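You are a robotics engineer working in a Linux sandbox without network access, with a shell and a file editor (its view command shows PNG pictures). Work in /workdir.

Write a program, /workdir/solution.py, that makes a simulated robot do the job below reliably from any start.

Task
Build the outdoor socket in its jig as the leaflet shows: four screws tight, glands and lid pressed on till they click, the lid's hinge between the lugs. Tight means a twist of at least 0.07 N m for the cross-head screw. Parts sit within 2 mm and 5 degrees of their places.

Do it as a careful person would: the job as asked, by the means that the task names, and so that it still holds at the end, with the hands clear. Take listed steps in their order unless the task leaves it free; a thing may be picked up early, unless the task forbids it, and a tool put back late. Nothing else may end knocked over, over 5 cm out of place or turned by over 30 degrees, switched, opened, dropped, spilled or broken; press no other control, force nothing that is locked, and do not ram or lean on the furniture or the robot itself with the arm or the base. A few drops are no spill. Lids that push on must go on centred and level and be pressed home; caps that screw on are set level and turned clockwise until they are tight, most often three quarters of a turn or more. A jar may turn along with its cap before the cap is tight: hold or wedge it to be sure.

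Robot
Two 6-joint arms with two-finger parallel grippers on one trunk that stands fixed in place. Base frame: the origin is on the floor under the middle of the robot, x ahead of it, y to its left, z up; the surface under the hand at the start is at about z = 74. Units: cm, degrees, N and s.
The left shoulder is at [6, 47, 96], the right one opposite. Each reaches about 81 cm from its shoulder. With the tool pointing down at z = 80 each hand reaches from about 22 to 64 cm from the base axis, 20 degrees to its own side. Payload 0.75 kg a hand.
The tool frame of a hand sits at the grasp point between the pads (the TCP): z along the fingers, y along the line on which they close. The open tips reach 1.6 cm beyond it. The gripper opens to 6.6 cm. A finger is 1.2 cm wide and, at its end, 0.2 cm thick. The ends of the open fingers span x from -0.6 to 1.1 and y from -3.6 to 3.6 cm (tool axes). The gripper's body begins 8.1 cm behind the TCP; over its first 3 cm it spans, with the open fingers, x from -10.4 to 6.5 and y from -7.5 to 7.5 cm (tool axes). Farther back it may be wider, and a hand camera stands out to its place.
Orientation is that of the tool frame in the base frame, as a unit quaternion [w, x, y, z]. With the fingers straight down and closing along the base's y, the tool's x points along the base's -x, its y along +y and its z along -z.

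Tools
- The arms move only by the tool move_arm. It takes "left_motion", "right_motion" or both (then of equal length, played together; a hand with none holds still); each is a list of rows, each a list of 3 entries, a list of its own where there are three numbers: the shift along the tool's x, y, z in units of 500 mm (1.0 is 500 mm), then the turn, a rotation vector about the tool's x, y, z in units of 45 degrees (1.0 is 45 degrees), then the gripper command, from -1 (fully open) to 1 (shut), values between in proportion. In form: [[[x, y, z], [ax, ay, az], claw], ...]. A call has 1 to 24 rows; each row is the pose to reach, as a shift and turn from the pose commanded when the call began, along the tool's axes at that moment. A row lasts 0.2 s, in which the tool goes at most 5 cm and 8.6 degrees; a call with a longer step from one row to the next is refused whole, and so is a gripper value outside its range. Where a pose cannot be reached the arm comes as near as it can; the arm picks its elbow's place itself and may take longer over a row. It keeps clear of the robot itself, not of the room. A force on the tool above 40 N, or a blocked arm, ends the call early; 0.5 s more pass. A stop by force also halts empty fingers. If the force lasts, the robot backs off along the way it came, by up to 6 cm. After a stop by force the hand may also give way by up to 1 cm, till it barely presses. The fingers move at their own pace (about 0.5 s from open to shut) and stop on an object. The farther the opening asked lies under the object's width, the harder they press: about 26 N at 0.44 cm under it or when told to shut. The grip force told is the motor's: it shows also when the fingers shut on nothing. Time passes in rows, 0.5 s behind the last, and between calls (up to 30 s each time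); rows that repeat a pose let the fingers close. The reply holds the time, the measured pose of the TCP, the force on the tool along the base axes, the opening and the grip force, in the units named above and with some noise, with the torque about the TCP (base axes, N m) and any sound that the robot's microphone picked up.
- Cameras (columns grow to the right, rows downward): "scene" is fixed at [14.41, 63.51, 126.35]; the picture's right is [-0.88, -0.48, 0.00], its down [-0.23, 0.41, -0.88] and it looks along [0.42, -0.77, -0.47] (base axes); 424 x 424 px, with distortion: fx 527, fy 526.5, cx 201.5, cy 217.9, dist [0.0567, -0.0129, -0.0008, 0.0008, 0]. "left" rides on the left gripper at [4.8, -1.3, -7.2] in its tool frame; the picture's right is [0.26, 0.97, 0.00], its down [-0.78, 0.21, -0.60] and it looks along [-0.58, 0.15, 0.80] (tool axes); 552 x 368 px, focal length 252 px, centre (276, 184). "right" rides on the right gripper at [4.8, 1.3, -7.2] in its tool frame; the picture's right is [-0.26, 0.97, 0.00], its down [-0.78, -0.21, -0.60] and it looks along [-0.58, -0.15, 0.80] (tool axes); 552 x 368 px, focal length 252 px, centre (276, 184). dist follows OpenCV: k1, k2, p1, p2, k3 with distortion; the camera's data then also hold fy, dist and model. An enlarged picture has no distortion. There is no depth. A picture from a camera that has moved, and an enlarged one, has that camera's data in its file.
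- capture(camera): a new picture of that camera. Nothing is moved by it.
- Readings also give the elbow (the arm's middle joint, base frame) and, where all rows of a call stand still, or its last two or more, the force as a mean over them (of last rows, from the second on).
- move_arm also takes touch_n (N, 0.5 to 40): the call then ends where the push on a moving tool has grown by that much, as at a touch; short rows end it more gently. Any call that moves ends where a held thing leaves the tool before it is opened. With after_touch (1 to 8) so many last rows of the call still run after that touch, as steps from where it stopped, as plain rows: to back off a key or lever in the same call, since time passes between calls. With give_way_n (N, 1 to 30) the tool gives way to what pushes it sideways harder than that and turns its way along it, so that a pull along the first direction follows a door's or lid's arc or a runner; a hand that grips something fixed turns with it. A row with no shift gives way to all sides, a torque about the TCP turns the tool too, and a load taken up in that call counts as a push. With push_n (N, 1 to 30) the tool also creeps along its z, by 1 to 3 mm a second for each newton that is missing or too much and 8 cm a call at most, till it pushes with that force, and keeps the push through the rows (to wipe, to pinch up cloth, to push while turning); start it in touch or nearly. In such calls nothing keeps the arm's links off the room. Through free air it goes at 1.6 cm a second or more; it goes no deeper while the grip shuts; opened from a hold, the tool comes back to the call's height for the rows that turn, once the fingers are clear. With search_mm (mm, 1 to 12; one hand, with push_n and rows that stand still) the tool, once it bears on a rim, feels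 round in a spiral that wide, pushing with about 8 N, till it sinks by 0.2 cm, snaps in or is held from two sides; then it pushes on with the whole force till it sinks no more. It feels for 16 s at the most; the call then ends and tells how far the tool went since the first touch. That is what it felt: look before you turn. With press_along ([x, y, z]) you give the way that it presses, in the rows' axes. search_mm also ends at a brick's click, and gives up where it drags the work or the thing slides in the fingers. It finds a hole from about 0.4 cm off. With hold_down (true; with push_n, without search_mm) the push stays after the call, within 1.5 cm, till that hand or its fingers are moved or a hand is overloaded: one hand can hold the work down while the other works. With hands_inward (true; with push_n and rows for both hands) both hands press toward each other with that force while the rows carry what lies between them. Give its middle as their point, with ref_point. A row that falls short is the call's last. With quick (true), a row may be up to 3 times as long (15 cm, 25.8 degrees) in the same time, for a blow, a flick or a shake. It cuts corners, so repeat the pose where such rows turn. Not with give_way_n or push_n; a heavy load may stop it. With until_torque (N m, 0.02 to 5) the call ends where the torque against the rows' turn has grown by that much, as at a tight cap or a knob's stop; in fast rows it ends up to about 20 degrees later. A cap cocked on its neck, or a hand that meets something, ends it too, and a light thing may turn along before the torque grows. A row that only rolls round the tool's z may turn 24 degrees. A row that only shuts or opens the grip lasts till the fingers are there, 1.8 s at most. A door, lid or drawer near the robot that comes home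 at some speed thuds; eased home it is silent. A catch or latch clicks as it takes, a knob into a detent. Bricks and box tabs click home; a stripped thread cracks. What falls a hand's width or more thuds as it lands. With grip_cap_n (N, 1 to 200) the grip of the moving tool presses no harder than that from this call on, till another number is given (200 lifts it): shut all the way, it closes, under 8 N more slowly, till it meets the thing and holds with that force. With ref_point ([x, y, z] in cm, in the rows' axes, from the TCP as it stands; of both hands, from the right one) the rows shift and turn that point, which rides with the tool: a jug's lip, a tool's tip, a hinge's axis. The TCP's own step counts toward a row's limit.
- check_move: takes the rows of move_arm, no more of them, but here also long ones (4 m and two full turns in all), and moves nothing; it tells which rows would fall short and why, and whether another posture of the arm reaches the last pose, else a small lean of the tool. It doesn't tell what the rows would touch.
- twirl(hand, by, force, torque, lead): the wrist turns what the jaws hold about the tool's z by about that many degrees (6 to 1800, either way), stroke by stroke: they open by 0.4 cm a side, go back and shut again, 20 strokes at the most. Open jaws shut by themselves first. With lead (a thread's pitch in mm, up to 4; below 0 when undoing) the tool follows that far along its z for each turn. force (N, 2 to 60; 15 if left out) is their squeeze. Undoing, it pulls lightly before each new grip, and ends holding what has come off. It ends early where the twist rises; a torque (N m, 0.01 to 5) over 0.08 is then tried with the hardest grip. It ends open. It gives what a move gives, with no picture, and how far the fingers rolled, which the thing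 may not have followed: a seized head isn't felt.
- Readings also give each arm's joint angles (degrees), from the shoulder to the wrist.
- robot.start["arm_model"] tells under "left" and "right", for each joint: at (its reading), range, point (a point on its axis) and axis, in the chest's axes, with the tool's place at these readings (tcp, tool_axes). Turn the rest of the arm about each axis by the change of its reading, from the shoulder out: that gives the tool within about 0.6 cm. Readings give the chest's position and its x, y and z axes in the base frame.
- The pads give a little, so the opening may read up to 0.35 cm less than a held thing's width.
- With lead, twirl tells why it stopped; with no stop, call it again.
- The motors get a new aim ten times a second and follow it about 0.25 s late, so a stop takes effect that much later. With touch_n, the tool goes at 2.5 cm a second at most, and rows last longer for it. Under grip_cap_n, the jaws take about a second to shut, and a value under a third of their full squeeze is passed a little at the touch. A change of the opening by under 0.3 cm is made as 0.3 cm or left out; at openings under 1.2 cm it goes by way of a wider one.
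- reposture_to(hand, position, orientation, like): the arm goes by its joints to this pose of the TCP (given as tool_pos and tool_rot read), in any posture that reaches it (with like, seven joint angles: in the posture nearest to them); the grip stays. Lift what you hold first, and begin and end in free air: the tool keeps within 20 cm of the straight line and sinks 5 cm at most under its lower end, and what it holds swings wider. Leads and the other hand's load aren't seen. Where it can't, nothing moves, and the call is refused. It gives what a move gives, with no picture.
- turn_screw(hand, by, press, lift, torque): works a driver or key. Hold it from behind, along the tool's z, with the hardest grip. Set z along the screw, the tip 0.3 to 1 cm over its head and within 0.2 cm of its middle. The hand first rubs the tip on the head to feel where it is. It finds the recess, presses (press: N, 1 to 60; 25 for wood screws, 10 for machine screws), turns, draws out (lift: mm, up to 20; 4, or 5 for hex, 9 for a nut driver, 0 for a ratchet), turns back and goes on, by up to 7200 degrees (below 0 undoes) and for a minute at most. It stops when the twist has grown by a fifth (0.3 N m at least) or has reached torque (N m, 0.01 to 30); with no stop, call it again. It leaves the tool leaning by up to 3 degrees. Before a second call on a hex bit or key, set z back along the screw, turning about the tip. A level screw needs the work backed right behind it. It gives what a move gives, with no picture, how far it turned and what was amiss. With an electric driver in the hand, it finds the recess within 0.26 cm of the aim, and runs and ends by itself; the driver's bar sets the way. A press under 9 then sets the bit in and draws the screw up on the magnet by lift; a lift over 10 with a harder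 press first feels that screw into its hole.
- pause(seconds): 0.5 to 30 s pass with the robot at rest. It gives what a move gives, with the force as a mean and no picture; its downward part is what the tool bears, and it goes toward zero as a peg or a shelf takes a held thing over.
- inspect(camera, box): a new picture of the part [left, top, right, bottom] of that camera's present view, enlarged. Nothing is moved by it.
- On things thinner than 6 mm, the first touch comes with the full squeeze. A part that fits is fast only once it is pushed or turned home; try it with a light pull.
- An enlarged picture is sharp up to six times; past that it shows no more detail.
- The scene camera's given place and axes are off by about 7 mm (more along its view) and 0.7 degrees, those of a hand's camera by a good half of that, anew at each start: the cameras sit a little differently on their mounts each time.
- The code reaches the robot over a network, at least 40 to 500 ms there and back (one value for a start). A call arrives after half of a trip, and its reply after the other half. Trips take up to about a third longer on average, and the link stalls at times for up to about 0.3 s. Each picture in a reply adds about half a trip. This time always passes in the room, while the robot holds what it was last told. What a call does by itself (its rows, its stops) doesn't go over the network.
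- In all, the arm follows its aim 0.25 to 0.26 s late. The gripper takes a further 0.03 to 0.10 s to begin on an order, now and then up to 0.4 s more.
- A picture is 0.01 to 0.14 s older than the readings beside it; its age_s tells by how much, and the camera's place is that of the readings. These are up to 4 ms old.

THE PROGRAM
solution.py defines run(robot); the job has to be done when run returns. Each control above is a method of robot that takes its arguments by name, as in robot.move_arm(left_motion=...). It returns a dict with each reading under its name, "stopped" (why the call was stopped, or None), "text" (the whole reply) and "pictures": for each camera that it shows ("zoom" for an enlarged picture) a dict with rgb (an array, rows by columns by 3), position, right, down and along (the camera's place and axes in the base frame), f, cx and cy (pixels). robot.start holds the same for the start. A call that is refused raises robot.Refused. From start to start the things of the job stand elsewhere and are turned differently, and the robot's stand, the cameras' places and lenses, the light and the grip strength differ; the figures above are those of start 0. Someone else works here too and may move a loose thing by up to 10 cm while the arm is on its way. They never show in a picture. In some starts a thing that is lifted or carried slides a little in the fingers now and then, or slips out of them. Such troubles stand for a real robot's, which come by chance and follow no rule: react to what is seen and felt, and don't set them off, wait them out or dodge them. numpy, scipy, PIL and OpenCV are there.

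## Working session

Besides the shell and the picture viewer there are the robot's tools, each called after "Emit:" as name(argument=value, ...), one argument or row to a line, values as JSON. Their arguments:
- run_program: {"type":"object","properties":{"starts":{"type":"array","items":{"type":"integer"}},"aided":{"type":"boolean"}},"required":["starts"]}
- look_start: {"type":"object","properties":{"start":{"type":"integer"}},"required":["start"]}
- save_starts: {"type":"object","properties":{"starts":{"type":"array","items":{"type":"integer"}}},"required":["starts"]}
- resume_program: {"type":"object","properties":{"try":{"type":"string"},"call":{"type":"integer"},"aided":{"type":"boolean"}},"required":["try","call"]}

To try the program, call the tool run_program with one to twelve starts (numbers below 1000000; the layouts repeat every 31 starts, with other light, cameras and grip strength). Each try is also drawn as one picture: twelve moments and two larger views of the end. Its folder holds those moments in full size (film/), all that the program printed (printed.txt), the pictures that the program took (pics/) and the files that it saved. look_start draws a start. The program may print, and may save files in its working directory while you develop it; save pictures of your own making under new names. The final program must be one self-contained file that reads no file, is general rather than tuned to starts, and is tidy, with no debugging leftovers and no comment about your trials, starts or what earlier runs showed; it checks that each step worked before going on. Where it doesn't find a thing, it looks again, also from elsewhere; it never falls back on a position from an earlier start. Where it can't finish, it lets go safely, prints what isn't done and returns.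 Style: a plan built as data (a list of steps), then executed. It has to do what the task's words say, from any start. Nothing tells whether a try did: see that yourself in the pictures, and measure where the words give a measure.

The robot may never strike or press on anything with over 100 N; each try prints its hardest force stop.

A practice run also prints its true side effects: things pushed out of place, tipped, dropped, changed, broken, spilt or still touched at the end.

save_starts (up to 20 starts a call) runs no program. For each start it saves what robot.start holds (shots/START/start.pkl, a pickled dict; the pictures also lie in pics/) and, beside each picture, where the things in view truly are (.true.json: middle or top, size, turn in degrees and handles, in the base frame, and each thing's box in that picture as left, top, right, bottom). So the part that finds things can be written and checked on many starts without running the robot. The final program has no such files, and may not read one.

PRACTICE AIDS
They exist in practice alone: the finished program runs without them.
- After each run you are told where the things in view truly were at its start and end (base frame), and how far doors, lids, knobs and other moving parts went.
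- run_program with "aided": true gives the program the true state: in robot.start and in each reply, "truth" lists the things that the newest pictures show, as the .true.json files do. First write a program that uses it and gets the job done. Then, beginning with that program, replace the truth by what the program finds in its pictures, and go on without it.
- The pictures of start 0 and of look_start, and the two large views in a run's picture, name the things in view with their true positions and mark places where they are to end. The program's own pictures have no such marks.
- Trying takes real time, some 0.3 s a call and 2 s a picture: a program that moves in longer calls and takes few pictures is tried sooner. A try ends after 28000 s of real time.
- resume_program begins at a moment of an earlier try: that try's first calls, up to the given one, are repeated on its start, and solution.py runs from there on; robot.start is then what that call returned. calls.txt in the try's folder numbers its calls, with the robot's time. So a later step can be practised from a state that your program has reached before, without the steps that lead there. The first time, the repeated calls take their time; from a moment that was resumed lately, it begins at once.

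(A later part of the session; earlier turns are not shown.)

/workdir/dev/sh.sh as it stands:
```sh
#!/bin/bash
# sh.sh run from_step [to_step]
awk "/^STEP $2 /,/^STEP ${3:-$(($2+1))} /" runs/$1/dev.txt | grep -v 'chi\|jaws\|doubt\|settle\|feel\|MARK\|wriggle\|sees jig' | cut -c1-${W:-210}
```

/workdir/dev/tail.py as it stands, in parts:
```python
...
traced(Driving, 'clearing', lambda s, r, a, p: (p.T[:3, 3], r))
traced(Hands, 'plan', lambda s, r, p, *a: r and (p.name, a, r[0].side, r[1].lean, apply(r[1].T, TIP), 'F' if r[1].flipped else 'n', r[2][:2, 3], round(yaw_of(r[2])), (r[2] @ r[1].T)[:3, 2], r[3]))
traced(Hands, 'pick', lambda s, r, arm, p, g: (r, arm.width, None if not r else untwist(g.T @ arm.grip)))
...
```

View /tmp/a.png

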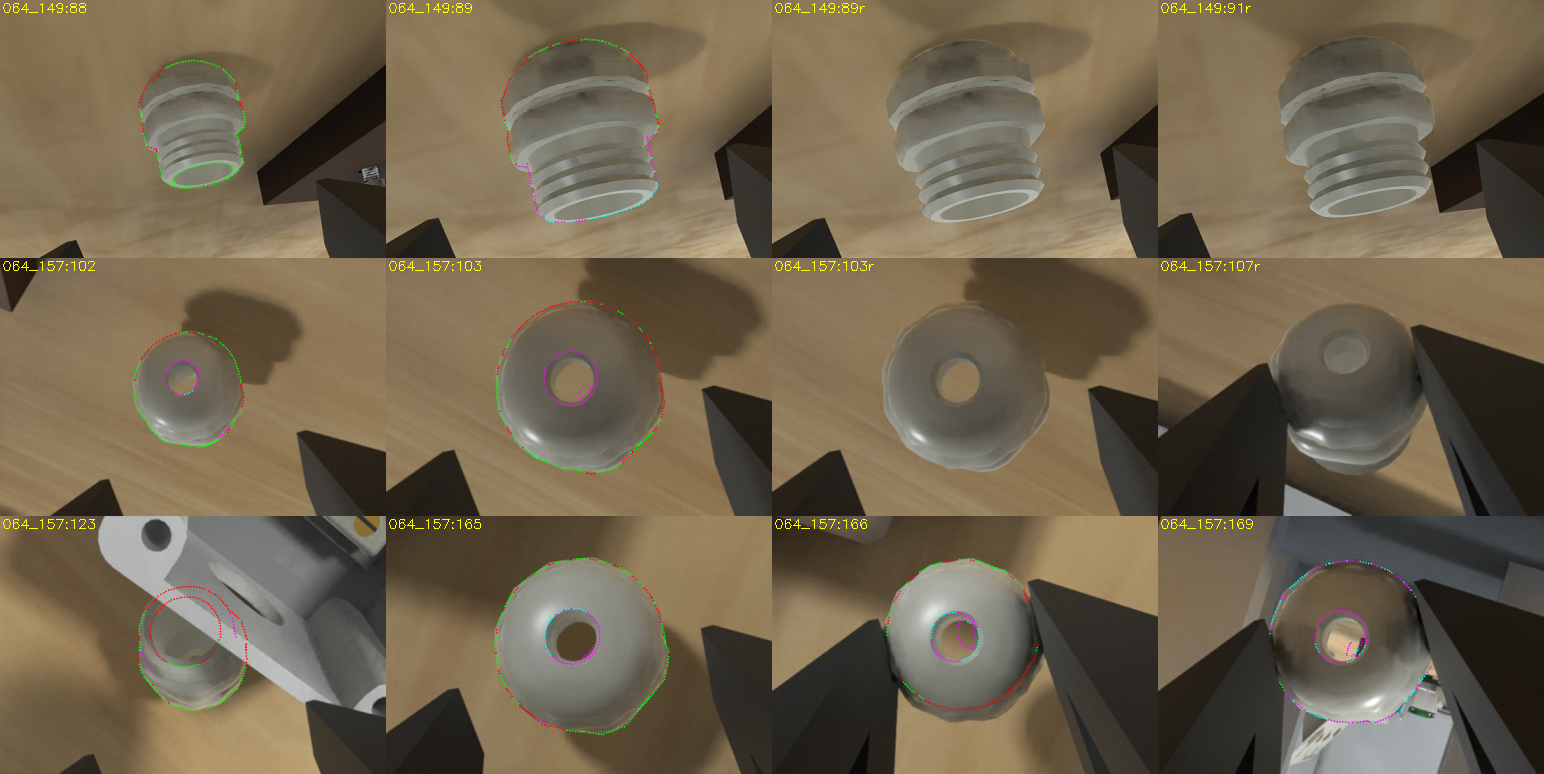

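```bash
cd /workdir; W=200 dev/sh.sh 064_start157 3 5 | grep -v "line up\|electric\|tool block\|reach 1.6" | head -90; cat runs/064_start157/printed.txt | tail -5
```

```text
STEP 3 set the box into the jig
[46] plan ('box', (False, ()), 'left', 0, array([-0. , -0. ,  3.9]), 'F', array([29.,  0.]), 165, array([-0., -0., -1.]), False)
  [51 p21] l sees box 0.89 n940 reach 1.5 d [0.13 0.3  0.03] [0.  0.  0.1]
  [53 p22] l sees box 0.92 n1084 reach 0.6 d [-0.02  0.02  0.01] [0.  0.1 0. ]
  [60 p23] l sees box 0.88 n1117 reach 0.3 d [ 0.05 -0.01 -0.01] [-0.3 -0.1  0.3]
[60] pick (True, 5.91, array([ 0.04,  0.  , -0.06, -0.01,  0.02,  0.2 ]))
  [64 p24] l sees box 0.90 n1122 reach 0.2 d [-0. -0.  0.] [-0.  0.  0.]
  [73 p25] l sees box 0.92 n926 reach 1.5 d [ 0.01 -0.01 -0.05] [-0.1 -0.  -0. ]
[73] plan ('box', (False, ()), 'right', 22, array([ 0.8, -0. ,  3.9]), 'F', array([50.87, -5.09]), 0, array([ 0.37, -0.  , -0.93]), True)
  [80 p26] r sees box 0.93 n823 reach 1.5 d [-0.1  -0.    0.01] [ 0.5 -0.3 -0.2]
  [82 p27] r sees box 0.92 n981 reach 0.6 d [-0.02 -0.03 -0.03] [-0.1 -0.1  0. ]
  [87 p28] r sees box 0.91 n1027 reach 0.3 d [-0.   -0.    0.03] [-0.  -0.1  0.1]
[87] pick (True, 5.91, array([ 0.07,  0.  ,  0.06,  0.03, -0.13,  0.2 ]))
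  [89] STOPPED stopped in row 6 (right hand): the held thing left the tool; the commanded pose is now the measured one
TROUBLE in 3 set the box into the jig : the box slipped out of the fingers
  [95 p30] r sees box 0.94 n647 reach 2.4 d [-0.04 -0.23  0.12] [-0.   0.2 -7.8]
  [95 p30] r sees box 0.72 n221 reach 2.4 d [-0.35 -0.12 -0.48] [ 88.9 -12.4   0.3]
  [95 p30] r sees box 0.84 n306 reach 2.4 d [ 0.07 -0.34 -0.66] [-10.4   0.4  -1.9]
  [95 p30] r sees box 0.98 n419 reach 2.4 d [-0.03 -0.25  0.18] [-0.4 -0.1 94.3]
[95] plan ('box', (False, ()), 'right', 22, array([0. , 0.8, 3.9]), 'F', array([50.87, -5.09]), 0, array([ 0.  ,  0.37, -0.93]), True)
  [100 p31] r sees box 0.92 n819 reach 1.5 d [-0.1  -0.06 -0.05] [ 0.2 -0.2 -0.1]
  [102 p32] r sees box 0.89 n973 reach 0.6 d [-0.02  0.03  0.01] [ 0.1 -0.1  0. ]
  [107 p33] r sees box 0.76 n1051 reach 0.3 d [0.   0.01 0.01] [ 0.1  0.1 -0. ]
[107] pick (True, 5.91, array([-0.  , -0.13, -0.06, -0.09, -0.04,  0.15]))
  [113 p35] r sees box 0.71 n1053 reach 0.2 d [-0. -0. -0.] [-0.1  0.  -0. ]
  [117 p37] r sees box 0.69 n1053 reach 0.2 d [-0.  0.  0.] [0. 0. 0.]
  [139 p40] r sees box 0.81 n953 reach 0.6 d [-0.   -0.02 -0.  ] [ 0.1  0.1 -0.3]
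  misfit box [-0.   -0.02  0.    0.13  0.14 -0.27]
CPU 9
STEP 4 lay the terminal strip into its pocket
[139] plan ('terminal strip', (False, ()), 'right', 12, array([-0.  , -0.  ,  1.17]), 'n', array([50.87, -5.09]), -180, array([ 0.21, -0.  , -0.98]), True)
  [144 p41] r sees terminal strip 0.93 n330 reach 1.4 d [ 0.03  0.17 -0.05] [ 0.4 -0.6  0.1]
  [146 p42] r sees terminal strip 0.97 n454 reach 0.4 d [-0.03 -0.02  0.  ] [ 0.2  0.2 -0. ]
  [148 p43] r sees terminal strip 0.98 n454 reach 0.4 d [0.03 0.01 0.01] [ 0.  -0.1 -0.1]
  [155 p44] r sees terminal strip 0.80 n371 reach 0.3 d [ 0.01  0.04 -0.04] [ 0.2 -0.2  0.2]
[155] pick (True, 1.48, array([-0.07,  0.01,  0.01,  0.06,  0.34, -0.14]))
DROP terminal strip [50.89 -4.84 83.33]
trouble in 4 lay the terminal strip into its pocket : dropped terminal strip
  [190 p55] r sees terminal strip 0.94 n302 reach 0.6 d [-0.01 -0.04  0.05] [ 0.3 -1.2 -0.3]
  misfit terminal strip [ 0.05 -0.12  0.01 -0.55 -0.35 -0.42]
CPU 8
STEP 5 press in the right gland
TROUBLE in 5 press in the right gland : could not find the right gland
TROUBLE in 5 press in the right gland : the right gland slipped out of the fingers
TROUBLE in 5 press in the right gland : the right gland did not click
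TROUBLE in 5 press in the right gland : the right gland slipped out of the fingers
TROUBLE: capped in 5
```

View /workdir/runs/064_start157/film.png

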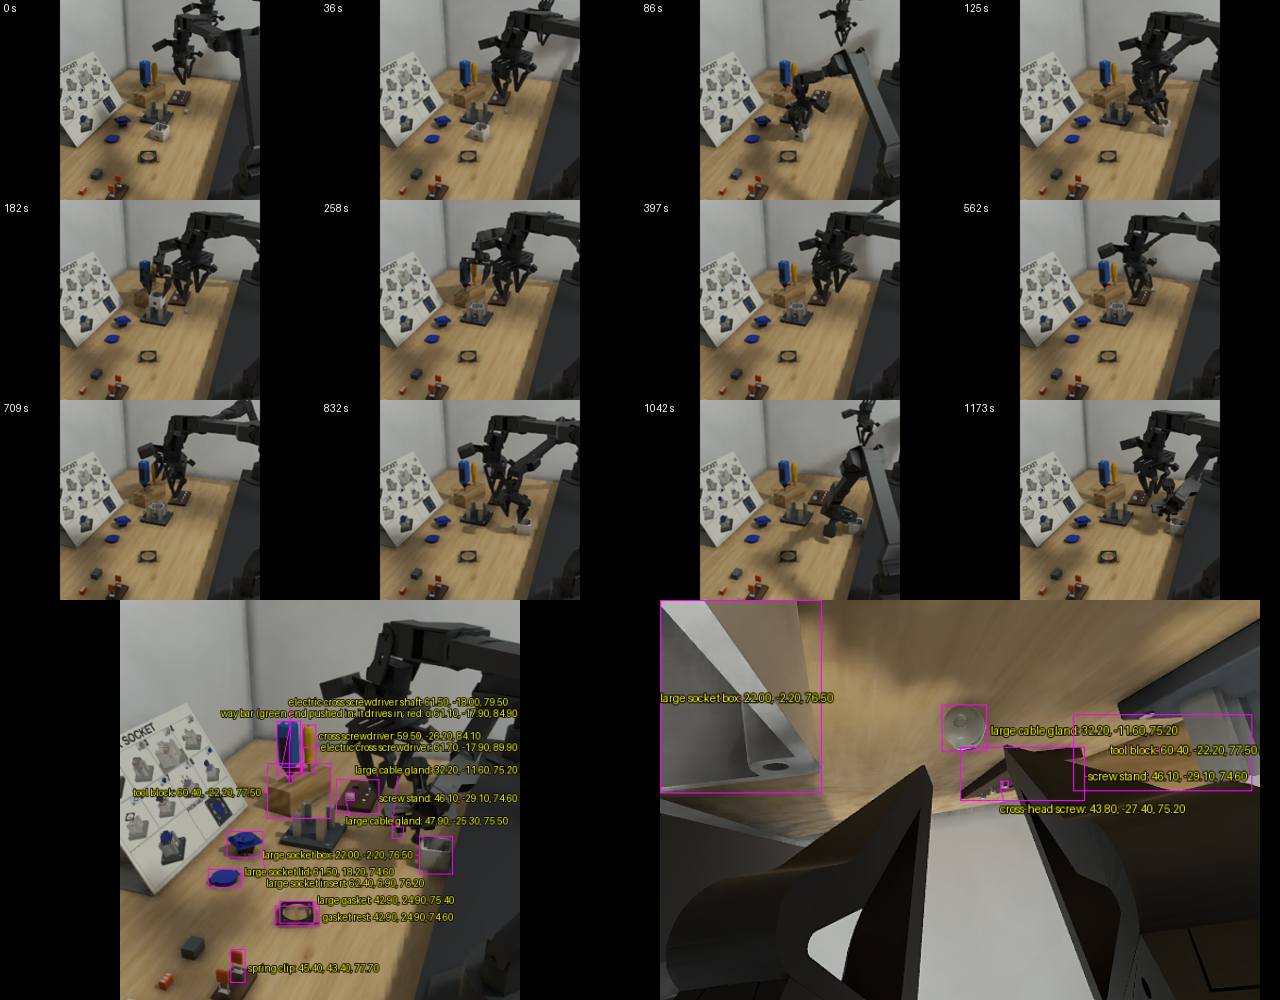

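```bash
cd /workdir; awk '$2>690 && $2<840' runs/064_start157/calls.txt | tr '\n' ';' | cut -c1-1800; echo; awk '/\[366\] pick/,/\[436\] pick/' runs/064_start157/dev.txt | grep -v "chi " | cut -c1-170 | head -70
```

```text
397 709.3 s move_arm;398 709.6 s check_move;399 714.7 s move_arm;400 719.9 s move_arm;401 724.9 s move_arm;402 724.9 s inspect;403 749.9 s move_arm;404 750.0 s check_move;405 751.6 s move_arm;406 751.6 s inspect;407 753.4 s move_arm;408 753.5 s inspect;409 756.4 s move_arm;410 758.8 s move_arm;411 763.4 s move_arm;412 764.9 s move_arm;413 767.1 s move_arm;414 767.5 s check_move;415 772.9 s move_arm;416 778.2 s move_arm;417 783.4 s move_arm;418 785.2 s move_arm;419 786.3 s move_arm;420 787.5 s move_arm;421 788.6 s move_arm;422 789.8 s move_arm;423 791.0 s move_arm;424 792.1 s move_arm;425 793.3 s move_arm;426 794.5 s move_arm;427 795.7 s move_arm;428 797.0 s move_arm;429 798.8 s move_arm;430 800.7 s move_arm;431 800.8 s inspect;432 822.7 s move_arm;433 822.7 s check_move;434 826.3 s move_arm;435 829.9 s move_arm;436 829.9 s inspect;437 832.3 s move_arm;438 832.4 s check_move;439 835.5 s move_arm;440 835.6 s check_move;441 839.8 s move_arm;442 839.8 s inspect;

[366] pick (True, 2.05, array([-0.01,  0.02, -0.09,  0.31,  0.27, -0.1 ]))
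  doubt 0.13
  doubt 0.13
  doubt 0.13
  doubt 0.13
  [371 p108] r sees right gland 0.45 n312 reach 0.2 d [ 0.04 -0.1  -0.06] [ 0.   0.1 -0.3]
  [371 p108] r sees right gland 0.46 n344 reach 0.8 d [ 0.11 -0.15 -0.16] [-8.  -0.4 -7.7]
  [372 p109] r sees jig 0.78 n423 reach 0.4 d [-0.3   0.09 -0.12] [-1.4  0.1  0.5]
  line up [ 0.39 -1.35  0.09] [ 0.4 -0.1 -0.7]
[377] settle (array([ 0.  , -0.03, -0.05]), array([ 0.18,  0.06, -0.4 ]))
  [378 p110] r sees right gland 0.48 n301 reach 0.2 d [ 0.06 -0.05 -0.05] [ 0.5  0.3 -0.2]
  [378 p110] r sees right gland 0.45 n326 reach 0.8 d [ 0.19 -0.12 -0.18] [-10.4   3.6 -13.3]
  [379 p111] r sees jig 0.73 n505 reach 0.1 d [-0.02 -0.01 -0.06] [-0.7  0.1  0.2]
  line up [ 0.01 -0.02 -0.04] [ 0.3 -0.  -0.4]
   feel left 1.02 short 1.04 [-0.04 -1.04 -0.15] [-0.7 -0.2 -0.2]
   feel left 0.82 short 0.92 [ 0.05 -0.92 -0.09] [-0.8 -0.7  0. ]
   feel left 0.62 short 0.84 [ 0.07 -0.84 -0.19] [-1.7 -1.6 -0.6]
  [383] STOPPED stopped in row 3 (right hand): the held thing left the tool; the commanded pose is now the measured one
TROUBLE in 5 press in the right gland : the right gland slipped out of the fingers
[385] jaws (6.6, 6.59)
  [390 p112] r sees jig 0.73 n1314 reach 0.4 d [-0.05  0.04 -0.06] [-0.2  0.2  0. ]
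  [392 p114] r sees right gland 0.50 n296 reach 1.4 d [0.2  0.49 0.23] [1.7 2.9 6.8]
  [392 p114] r sees right gland 0.75 n207 reach 1.4 d [ 0.05  0.69 -0.14] [-1.4  1.2  2.3]
  [392 p114] r sees right gland 0.55 n166 reach 1.4 d [ 0.05  0.71 -0.03] [-3.7 -3.2  1.3]
  [392 p114] r sees right gland 0.70 n246 reach 1.4 d [ 0.07  0.68 -0.07] [ 2.3 -0.6 -1.3]
  [392 p114] r sees right gland 0.36 n392 reach 1.4 d [0.19 0.51 0.2 ] [ 0.7 -0.2 -5.4]
  [392 p114] r sees right gland 0.46 n258 reach 1.4 d [0.18 0.57 0.1 ] [-3.4  3.1  3.4]
  [392 p114] r sees right gland 0.59 n258 reach 1.4 d [ 0.14  0.55 -0.32] [-2.1  8.3  8.6]
  [392 p114] r sees right gland 0.79 n238 reach 1.4 d [ 0.03  0.72 -0.43] [-7.6  0.  -2.6]
  [392 p114] r sees right gland 0.77 n204 reach 1.4 d [ 0.02  0.75 -0.5 ] [ 6.3 -0.7 -0. ]
  [392 p114] r sees right gland 0.65 n257 reach 1.4 d [ 0.03  0.73 -0.61] [-3.7  0.6  2.9]
  [392 p114] r sees right gland 0.59 n270 reach 1.4 d [ 0.06  0.67 -0.04] [2.7 3.  3.4]
  [392 p114] r sees right gland 0.52 n220 reach 1.4 d [ 0.06  0.58 -0.3 ] [ 7.2 -6.8 15.2]
  [393 p115] r sees right gland 0.25 n255 reach 1.4 d [ 0.52 -0.36 -0.05] [-0.6  1.5  4.5]
  [393 p115] r sees right gland 0.21 n178 reach 1.4 d [ 0.48 -0.33 -0.11] [-0.4  0.1  5.1]
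  [393 p115] r sees right gland 0.21 n178 reach 1.4 d [ 0.52 -0.32 -0.08] [-0.  -0.1  2. ]
  [393 p115] r sees right gland 0.15 n127 reach 1.4 d [0.33 1.93 0.11] [-0.1 -0.4 -6. ]
  [393 p115] r sees right gland 0.19 n322 reach 1.4 d [ 0.86 -0.39 -0.33] [ 0.9 -0.4 -4. ]
  [393 p115] r sees right gland 0.23 n206 reach 1.4 d [ 0.83 -0.34 -0.44] [ 1.5 -0.3  2.2]
  [393 p115] r sees right gland 0.29 n228 reach 1.4 d [ 0.53 -0.34 -0.31] [ 4.2 -1.5 -6.6]
  [393 p115] r sees right gland 0.31 n192 reach 1.4 d [ 0.75 -0.37  0.49] [-1.5 -4.7 -4.2]
  [393 p115] r sees right gland 0.26 n184 reach 1.4 d [ 0.12 -0.37  0.77] [-1.4 -0.6  6.6]
  [393 p115] r sees right gland 0.23 n254 reach 1.4 d [ 0.17 -0.36  0.16] [-7.6  2.7  3.8]
  [393 p115] r sees right gland 0.21 n297 reach 1.4 d [ 0.17 -0.35  0.33] [-0.2 -8.5  0.3]
  [393 p115] r sees right gland 0.27 n215 reach 1.4 d [ 0.29 -0.27 -0.1 ] [-0.8 -0.2 -3.7]
  [394 p116] r sees right gland 0.24 n240 reach 1.4 d [-1.86  0.06  0.4 ] [-0.6  1.3  0.7]
  [394 p116] r sees right gland 0.19 n232 reach 1.4 d [-1.68  0.04  0.36] [ 0.1  0.  -1.2]
  [394 p116] r sees right gland 0.22 n181 reach 1.4 d [-1.83  0.11  0.4 ] [-0.  -0.1  1. ]
  [394 p116] r sees right gland 0.21 n258 reach 1.4 d [-1.74  0.01  0.34] [0.1 0.2 4.1]
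  [394 p116] r sees right gland 0.20 n323 reach 1.4 d [-1.84  0.06  0.48] [ 1.9 -0.8 -0.2]
  [394 p116] r sees right gland 0.20 n226 reach 1.4 d [-1.48  0.08  0.22] [-0.3 -0.3 -2.4]
  [394 p116] r sees right gland 0.27 n247 reach 1.4 d [-1.57  0.1   0.82] [ 6.3 -0.7  0.7]
  [394 p116] r sees right gland 0.26 n232 reach 1.4 d [-1.49  0.06  1.16] [ 3.2 -0.9  5.7]
  [394 p116] r sees right gland 0.30 n186 reach 1.4 d [-1.38  0.03  1.76] [ 6.6 -1.2  6.3]
  [394 p116] r sees right gland 0.28 n186 reach 1.4 d [-1.66  0.14  0.44] [-3.2 -6.2 -5.9]
  [394 p116] r sees right gland 0.23 n288 reach 1.4 d [-1.67  0.08  0.52] [-3.6 28.8 -1.7]
  [394 p116] r sees right gland 0.28 n254 reach 1.4 d [-1.9   0.09  0.84] [0.8 3.2 2.2]
  [395 p117] r sees right gland 0.23 n48 reach 1.4 d [ 2.15 -0.08 -0.48] [ 0.5 -0.4 -1.2]
  [395 p117] r sees right gland 0.21 n23 reach 1.4 d [ 1.87  0.05 -0.48] [ 0.  -0.2  5.8]
  [395 p117] r sees right gland 0.00 n0 reach 1.4 d [ 1.9   0.18 -0.49] [-0.7 -0.5  4.1]
  [395 p117] r sees right gland 0.17 n111 reach 1.4 d [ 2.04 -0.12 -0.45] [-0.6  0.4 -3.6]
  [395 p117] r sees right gland 0.14 n171 reach 1.4 d [0.29 1.11 0.26] [ 0.2 -1.8  5.8]
  [395 p117] r sees right gland 0.00 n0 reach 1.4 d [ 1.76  0.16 -0.39] [ 0.1 -3.5 -1.1]
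  [395 p117] r sees right gland 0.19 n59 reach 1.4 d [ 2.08 -0.28  0.93] [ 2.4  1.4 -7.2]
  [395 p117] r sees right gland 0.31 n121 reach 1.4 d [ 1.76  0.12 -1.16] [-1.2  6.1 -0.8]
  [395 p117] r sees right gland 0.17 n52 reach 1.4 d [ 2.01  0.09 -0.05] [ -2.2 -13.4  -2.8]
  [395 p117] r sees right gland 0.21 n34 reach 1.4 d [ 1.9   0.28 -1.02] [ 3.   2.4 -9.9]
  [395 p117] r sees right gland 0.28 n243 reach 1.4 d [2.  0.1 0.2] [-5.9 -6.8 -5.1]
  [395 p117] r sees right gland 0.23 n74 reach 1.4 d [ 1.74  0.89 -1.31] [ 2.7 -0.6  0.7]
  [396 p118] r sees right gland 0.28 n293 reach 1.4 d [ 1.02 -0.01  0.12] [-1.1 -2.   8.2]
```

```bash
cd /workdir; W=200 dev/sh.sh 064_start155 5 7 | grep -v "line up\|electric\|tool block\|reach 1.4" | head -30;  W=200 dev/sh.sh 064_start148 4 5 | grep -v "line up\|electric\|tool block\|reach 1.6" | head -90
```

```text
STEP 5 press in the right gland
[507] plan ('right gland', (False, ()), 'right', 37, array([-0.09,  0.09,  0.84]), 'F', array([50.69, -7.53]), 165, array([ 0.3 ,  0.8 , -0.52]), True)
  [512 p198] r sees stand 0.80 n417 reach 1.3 d [0.16 0.1  0.17] [-0.6 -0.4 -0.2]
  [513 p199] r sees right gland 0.95 n318 reach 0.7 d [ 0.01 -0.01  0.05] [-0.9 -0.4 -0.1]
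  [515 p200] r sees right gland 0.95 n385 reach 0.4 d [-0.01  0.    0.03] [-0.1 -0.  -0. ]
  [520 p201] r sees right gland 0.87 n311 reach 0.3 d [ 0.08 -0.12  0.15] [ 0.8 -2.8 -0.6]
[520] pick (True, 2.14, array([ 0.11, -0.07,  0.07,  2.15, -1.86, -0.28]))
DROP right gland [ 40.57 -47.3   85.02]
  [523]  heard: thud
trouble in 5 press in the right gland : dropped right gland
TROUBLE in 5 press in the right gland : could not find the right gland
TROUBLE in 5 press in the right gland : could not find the right gland
TROUBLE in 5 press in the right gland : could not find the right gland
[874] plan None
[874] plan None
[874] plan None
[874] plan None
TROUBLE in 5 press in the right gland : there is no room to move the right gland to
TROUBLE: capped in 5
STEP 4 lay the terminal strip into its pocket
[136] plan ('terminal strip', (False, ()), 'left', 0, array([-0.  , -0.  ,  1.17]), 'F', array([29.,  3.]), -90, array([ 0., -0., -1.]), False)
  [145 p44] l sees terminal strip 0.93 n427 reach 0.7 d [0.01 0.   0.02] [ 0.  -0.  -0.3]
  [151 p45] l sees terminal strip 0.76 n378 reach 0.3 d [0.   0.   0.03] [-0.   0.6  0.1]
[151] pick (True, 1.48, array([ 0.08,  0.  ,  0.12, -0.28,  0.04,  0.  ]))
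  [154 p46] l sees terminal strip 0.84 n377 reach 0.2 d [-0.  0. -0.] [0.  0.1 0. ]
  [165 p47] l sees terminal strip 0.93 n335 reach 1.5 d [ 0.05 -0.02 -0.05] [-0.2 -1.  -0.1]
[165] plan ('terminal strip', (False, ()), 'right', 12, array([-0.  ,  0.  ,  1.17]), 'n', array([51.  , -5.27]), -180, array([ 0.21,  0.  , -0.98]), True)
  [172 p48] r sees terminal strip 0.93 n338 reach 1.4 d [ 0.11 -0.18 -0.06] [ 0.3 -0.6 -0.4]
  [174 p49] r sees terminal strip 0.92 n452 reach 0.5 d [-0.02 -0.    0.02] [ 0.   0.1 -0.1]
  [176 p50] r sees terminal strip 0.92 n450 reach 0.5 d [-0.01 -0.   -0.01] [0.  0.1 0.1]
  [182 p51] r sees terminal strip 0.81 n375 reach 0.3 d [-0.04 -0.01 -0.  ] [0.1 1.7 0.5]
[182] pick (True, 1.48, array([-0.05, -0.04, -0.05, -1.87,  0.04,  0.47]))
DROP terminal strip [50.02 -4.47 84.7 ]
trouble in 4 lay the terminal strip into its pocket : dropped terminal strip
[406] plan ('box', (False, [array([[ 1.  ,  0.  ,  0.  , 29.  ],
       [ 0.  , -0.62, -0.79, -7.03],
       [ 0.  ,  0.79, -0.62, 81.94],
       [ 0.  ,  0.  ,  0.  ,  1.  ]]), array([[-1.  , -0.  ,  0.  , 29.  ],
       [-0.  ,  0.62, -0.79, -7.03],
       [ 0.  , -0.79, -0.62, 81.94],
       [ 0.  ,  0.  ,  0.  ,  1.  ]]), array([[ 0.97,  0.16,  0.2 , 28.49],
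       [ 0.26, -0.59, -0.76, -7.1 ],
       [ 0.  ,  0.79, -0.62, 81.94],
       [ 0.  ,  0.  ,  0.  ,  1.  ]]), array([[-0.97, -0.16,  0.2 , 28.49],
       [-0.26,  0.59, -0.76, -7.1 ],
       [ 0.  , -0.79, -0.62, 81.94],
       [ 0.  ,  0.  ,  0.  ,  1.  ]]), array([[ 0.87,  0.31,  0.39, 28.01],
       [ 0.5 , -0.53, -0.68, -7.29],
       [ 0.  ,  0.79, -0.62, 81.94],
       [ 0.  ,  0.  ,  0.  ,  1.  ]]), array([[-0.87, -0.31,  0.39, 28.01],
       [-0.5 ,  0.53, -0.68, -7.29],
       [ 0.  , -0.79, -0.62, 81.94],
       [ 0.  ,  0.  ,  0.  ,  1.  ]]), array([[ 0.71,  0.44,  0.56, 27.61],
       [ 0.71, -0.44, -0.56, -7.61],
       [ 0.  ,  0.79, -0.62, 81.94],
       [ 0.  ,  0.  ,  0.  ,  1.  ]]), array([[-0.71, -0.44,  0.56, 27.61],
       [-0.71,  0.44, -0.56, -7.61],
       [-0.  , -0.79, -0.62, 81.94],
       [ 0.  ,  0.  ,  0.  ,  1.  ]]), array([[ 0.5 ,  0.53,  0.68, 27.29],
       [ 0.87, -0.31, -0.39, -8.01],
       [ 0.  ,  0.79, -0.62, 81.94],
       [ 0.  ,  0.  ,  0.  ,  1.  ]]), array([[-0.5 , -0.53,  0.68, 27.29],
       [-0.87,  0.31, -0.39, -8.01],
       [ 0.  , -0.79, -0.62, 81.94],
       [ 0.  ,  0.  ,  0.  ,  1.  ]]), array([[ 0.26,  0.59,  0.76, 27.1 ],
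       [ 0.97, -0.16, -0.2 , -8.49],
       [ 0.  ,  0.79, -0.62, 81.94],
       [ 0.  ,  0.  ,  0.  ,  1.  ]]), array([[-0.26, -0.59,  0.76, 27.1 ],
       [-0.97,  0.16, -0.2 , -8.49],
       [ 0.  , -0.79, -0.62, 81.94],
       [ 0.  ,  0.  ,  0.  ,  1.  ]]), array([[-0.  ,  0.62,  0.79, 27.03],
       [ 1.  ,  0.  ,  0.  , -9.  ],
       [ 0.  ,  0.79, -0.62, 81.94],
       [ 0.  ,  0.  ,  0.  ,  1.  ]]), array([[ 0.  , -0.62,  0.79, 27.03],
       [-1.  , -0.  ,  0.  , -9.  ],
       [-0.  , -0.79, -0.62, 81.94],
       [ 0.  ,  0.  ,  0.  ,  1.  ]]), array([[-0.26,  0.59,  0.76, 27.1 ],
       [ 0.97,  0.16,  0.2 , -9.51],
       [-0.  ,  0.79, -0.62, 81.94],
       [ 0.  ,  0.  ,  0.  ,  1.  ]]), array([[ 0.26, -0.59,  0.76, 27.1 ],
       [-0.97, -0.16,  0.2 , -9.51],
       [ 0.  , -0.79, -0.62, 81.94],
       [ 0.  ,  0.  ,  0.  ,  1.  ]]), array([[-0.5 ,  0.53,  0.68, 27.29],
       [ 0.87,  0.31,  0.39, -9.99],
       [ 0.  ,  0.79, -0.62, 81.94],
       [ 0.  ,  0.  ,  0.  ,  1.  ]]), array([[ 0.5 , -0.53,  0.68, 27.29],
       [-0.87, -0.31,  0.39, -9.99],
       [ 0.  , -0.79, -0.62, 81.94],
       [ 0.  ,  0.  ,  0.  ,  1.  ]]), array([[ -0.71,   0.44,   0.56,  27.61],
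       [  0.71,   0.44,   0.56, -10.39],
       [ -0.  ,   0.79,  -0.62,  81.94],
       [  0.  ,   0.  ,   0.  ,   1.  ]]), array([[  0.71,  -0.44,   0.56,  27.61],
       [ -0.71,  -0.44,   0.56, -10.39],
       [  0.  ,  -0.79,  -0.62,  81.94],
       [  0.  ,   0.  ,   0.  ,   1.  ]]), array([[ -0.87,   0.31,   0.39,  28.01],
       [  0.5 ,   0.53,   0.68, -10.71],
       [  0.  ,   0.79,  -0.62,  81.94],
       [  0.  ,   0.  ,   0.  ,   1.  ]]), array([[  0.87,  -0.31,   0.39,  28.01],
       [ -0.5 ,  -0.53,   0.68, -10.71],
       [  0.  ,  -0.79,  -0.62,  81.94],
       [  0.  ,   0.  ,   0.  ,   1.  ]]), array([[ -0.97,   0.16,   0.2 ,  28.49],
       [  0.26,   0.59,   0.76, -10.9 ],
       [ -0.  ,   0.79,  -0.62,  81.94],
       [  0.  ,   0.  ,   0.  ,   1.  ]]), array([[  0.97,  -0.16,   0.2 ,  28.49],
       [ -0.26,  -0.59,   0.76, -10.9 ],
       [  0.  ,  -0.79,  -0.62,  81.94],
       [  0.  ,   0.  ,   0.  ,   1.  ]]), array([[ -1.  ,  -0.  ,  -0.  ,  29.  ],
       [ -0.  ,   0.62,   0.79, -10.97],
       [ -0.  ,   0.79,  -0.62,  81.94],
```

```bash
cd /workdir; sed -i 's/(p.name, a, r\[0\].side/(p.name, a[:1], r[0].side/' dev/tail.py; W=200 dev/sh.sh 064_start148 4 5 | grep -v "line up\|electric\|tool block\|reach 1.6\|^       \[" | tail -n +17 | cut -c1-200 | head -30; grep -n "^ *\[ 0.  ,.*\]\])\]), " runs/064_start148/dev.txt | cut -c1-300; for s in 150 152 153 154 156; do echo == $s; awk '/^STEP 4/,/^STEP 5/' runs/064_start$s/dev.txt | grep "DROP\|misfit\|TROUBLE\|plan ('box\|shove" | cut -c1-120; done; awk '/DROP terminal/,/plan .*box/' runs/064_start148/dev.txt | grep "sees term" | sort -k7,7nr | head -5
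```

```text
  [411 p208] r sees box 0.70 n862 reach 1.3 d [-0.05 -0.03  0.03] [ 0.1 -0.  -0.1]
  [413 p209] r sees box 0.60 n1034 reach 0.4 d [0.01 0.01 0.02] [-0.   0.2 -0. ]
[413] pick (False, 6.59, None)
[413] plan ('box', (False, [array([[ 1.  ,  0.  ,  0.  , 29.  ],
  [418 p210] r sees box 0.70 n858 reach 1.3 d [ 0.   -0.01  0.02] [-0.1 -0.   0. ]
  [420 p211] r sees box 0.63 n1018 reach 0.4 d [ 0.   -0.02 -0.  ] [-0.   0.1 -0.1]
  [426 p212] r sees box 0.66 n1029 reach 0.3 d [ 0.03  0.02 -0.01] [ 0.3 -0.2  0. ]
  [426 p212] r sees box 0.66 n1029 reach 0.8 d [ 0.03  0.02 -0.01] [ 0.3 -0.2  0. ]
[426] pick (True, 5.92, array([-0.05,  0.02, -0.09,  0.25,  0.12, -0.16]))
  [431 p213] r sees box 0.86 n1028 reach 0.2 d [-0.01  0.01 -0.01] [0.1 0.2 0. ]
  [443 p214] r sees box 0.90 n891 reach 1.1 d [0.   0.01 0.06] [ 0.2  0.1 -0.1]
[443] plan ('box', (False, [array([[ 1.  ,  0.  ,  0.  , 29.  ],
  [449 p215] l sees box 0.77 n901 reach 1.5 d [0.02 0.01 0.2 ] [-0.1  0.1 -0. ]
  [451 p216] l sees box 0.75 n1110 reach 0.5 d [-0.   -0.03 -0.01] [-0.   0.   0.1]
  [457 p217] l sees box 0.77 n1166 reach 0.3 d [ 0.   -0.01 -0.03] [-0.1 -0.1 -0. ]
[457] pick (True, 5.92, array([-0.  ,  0.08, -0.05, -0.1 ,  0.07,  0.27]))
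  [460]  heard: thud
  [467 p218] l sees box 0.76 n1166 reach 0.2 d [-0.   -0.01 -0.  ] [-0.1  0.  -0. ]
  [479 p219] l sees box 0.88 n1045 reach 1.2 d [-0.01  0.03  0.1 ] [-0.   0.2 -0.7]
[479] plan ('box', (False, ()), 'right', 22, array([0. , 0.8, 3.9]), 'F', array([51.  , -5.27]), 0, array([ 0.  ,  0.37, -0.93]), True)
  [486 p220] r sees box 0.92 n850 reach 1.3 d [-0.02 -0.13 -0.02] [ 0.2 -0.  -0.1]
  [488 p221] r sees box 0.76 n1004 reach 0.4 d [-0.02 -0.01  0.  ] [-0.2 -0.1 -0.1]
  [494 p222] r sees box 0.72 n1034 reach 0.3 d [0.   0.04 0.03] [0.  0.1 0.4]
[494] pick (True, 5.92, array([-0.  , -0.02,  0.1 ,  0.32,  0.06,  0.29]))
  [498 p223] r sees box 0.72 n1028 reach 0.2 d [-0.01 -0.01 -0.  ] [-0.1  0.  -0. ]
  [502 p225] r sees box 0.71 n1032 reach 0.2 d [-0.  0.  0.] [0. 0. 0.]
  [524 p228] r sees box 0.81 n934 reach 0.6 d [-0.06  0.05 -0.02] [0.1 0.2 0. ]
  misfit box [-0.06  0.05  0.    0.05  0.2   0.04]
[528] plan ('terminal strip', (False, ()), 'right', 18, array([0.7 , 0.  , 1.17]), 'n', array([51.  , -5.27]), 0, array([ 0.31,  0.  , -0.95]), True)
  [533 p231] r sees terminal strip 0.94 n342 reach 1.3 d [ 0.09 -0.03  0.02] [-0.2 -0.9 -0.3]
1919:       [ 0.  ,  0.  ,  0.  ,  1.  ]])]), 'right', 15, array([0.8, 0. , 3.9]), 'F', array([29., -9.]), 180, array([-0.26,  0.  , -0.97]), False)
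3077:       [ 0.  ,  0.  ,  0.  ,  1.  ]])]), 'right', 15, array([ 0.8, -0. ,  3.9]), 'F', array([29., -9.]), 165, array([-0.25,  0.07, -0.97]), False)
4251:       [ 0.  ,  0.  ,  0.  ,  1.  ]])]), 'left', 52, array([-0. , -0. ,  3.9]), 'F', array([27.61,  7.61]), -45, array([-0.69, -0.69, -0.24]), True)
== 150
  misfit terminal strip [ 0.05  0.02 -0.02  0.94 -0.33 -0.21]
== 152
  misfit terminal strip [ 0.17 -0.08  0.1  -0.98 -8.15 -0.09]
  misfit terminal strip [ 0.15 -0.06  0.03 -0.65 -9.08 -0.2 ]
  shove [1.7 0.  0. ] over 0.08 [ 2.2  -0.06  1.51] [ 1.76 -0.06  1.51]
  misfit terminal strip [-0.12 -0.04 -0.03  0.65  0.81 -0.19]
== 153
DROP terminal strip [49.9  -5.4  85.34]
  misfit terminal strip [  0.04  -0.49   0.   -19.12   6.35  14.94]
  shove [-1.1 -0.8 -0. ] over 0.68 [-0.84 -1.73  1.82] [-0.84 -0.68  1.82]
  misfit terminal strip [-0.05  0.11 -0.01 -0.01  9.27 -0.55]
  shove [-1.7 -0.  -0. ] over 0.18 [-2.3   0.07  1.7 ] [-1.75  0.07  1.7 ]
  misfit terminal strip [-0.03  0.02 -0.01 -0.4   1.72 -0.08]
== 154
  misfit terminal strip [ -0.04  -0.21   0.06 -19.6    0.12  -1.36]
  misfit terminal strip [  0.07  -0.24   0.01 -20.76   0.02  -1.74]
  shove [ 1.1 -0.8 -0. ] over 0.23 [ 1.1  -1.26  1.46] [ 1.1  -0.67  1.46]
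  misfit terminal strip [-0.01  0.06  0.   -0.59  1.36  0.11]
== 156
  misfit terminal strip [ 0.23 -0.02  0.1  -0.75 -7.8  -0.13]
  misfit terminal strip [ 0.16 -0.02  0.04 -0.89 -6.91 -0.15]
  shove [1.7 0.  0. ] over 0.03 [ 2.19 -0.02  1.72] [ 1.8  -0.02  1.72]
  misfit terminal strip [-0.12 -0.03 -0.03  0.37  0.98 -0.03]
  [265 p103] l sees terminal strip 1.00 n24 reach 1.6 d [1.35 0.95 0.06] [-0.9 -2.8 -7.8]
  [323 p146] l sees terminal strip 1.00 n29 reach 1.6 d [-0.91  1.17 -0.86] [ 0.  -0.   3.4]
  [323 p146] l sees terminal strip 1.00 n73 reach 1.6 d [-0.19  1.09 -0.39] [-1.8  0.4  2.3]
  [323 p146] l sees terminal strip 1.00 n73 reach 1.6 d [-0.2   1.01 -0.39] [-1.8  0.4  2.3]
  [324 p147] l sees terminal strip 1.00 n29 reach 1.6 d [-1.23 -0.38 -0.64] [ 2.5 -1.5 -5.1]
```

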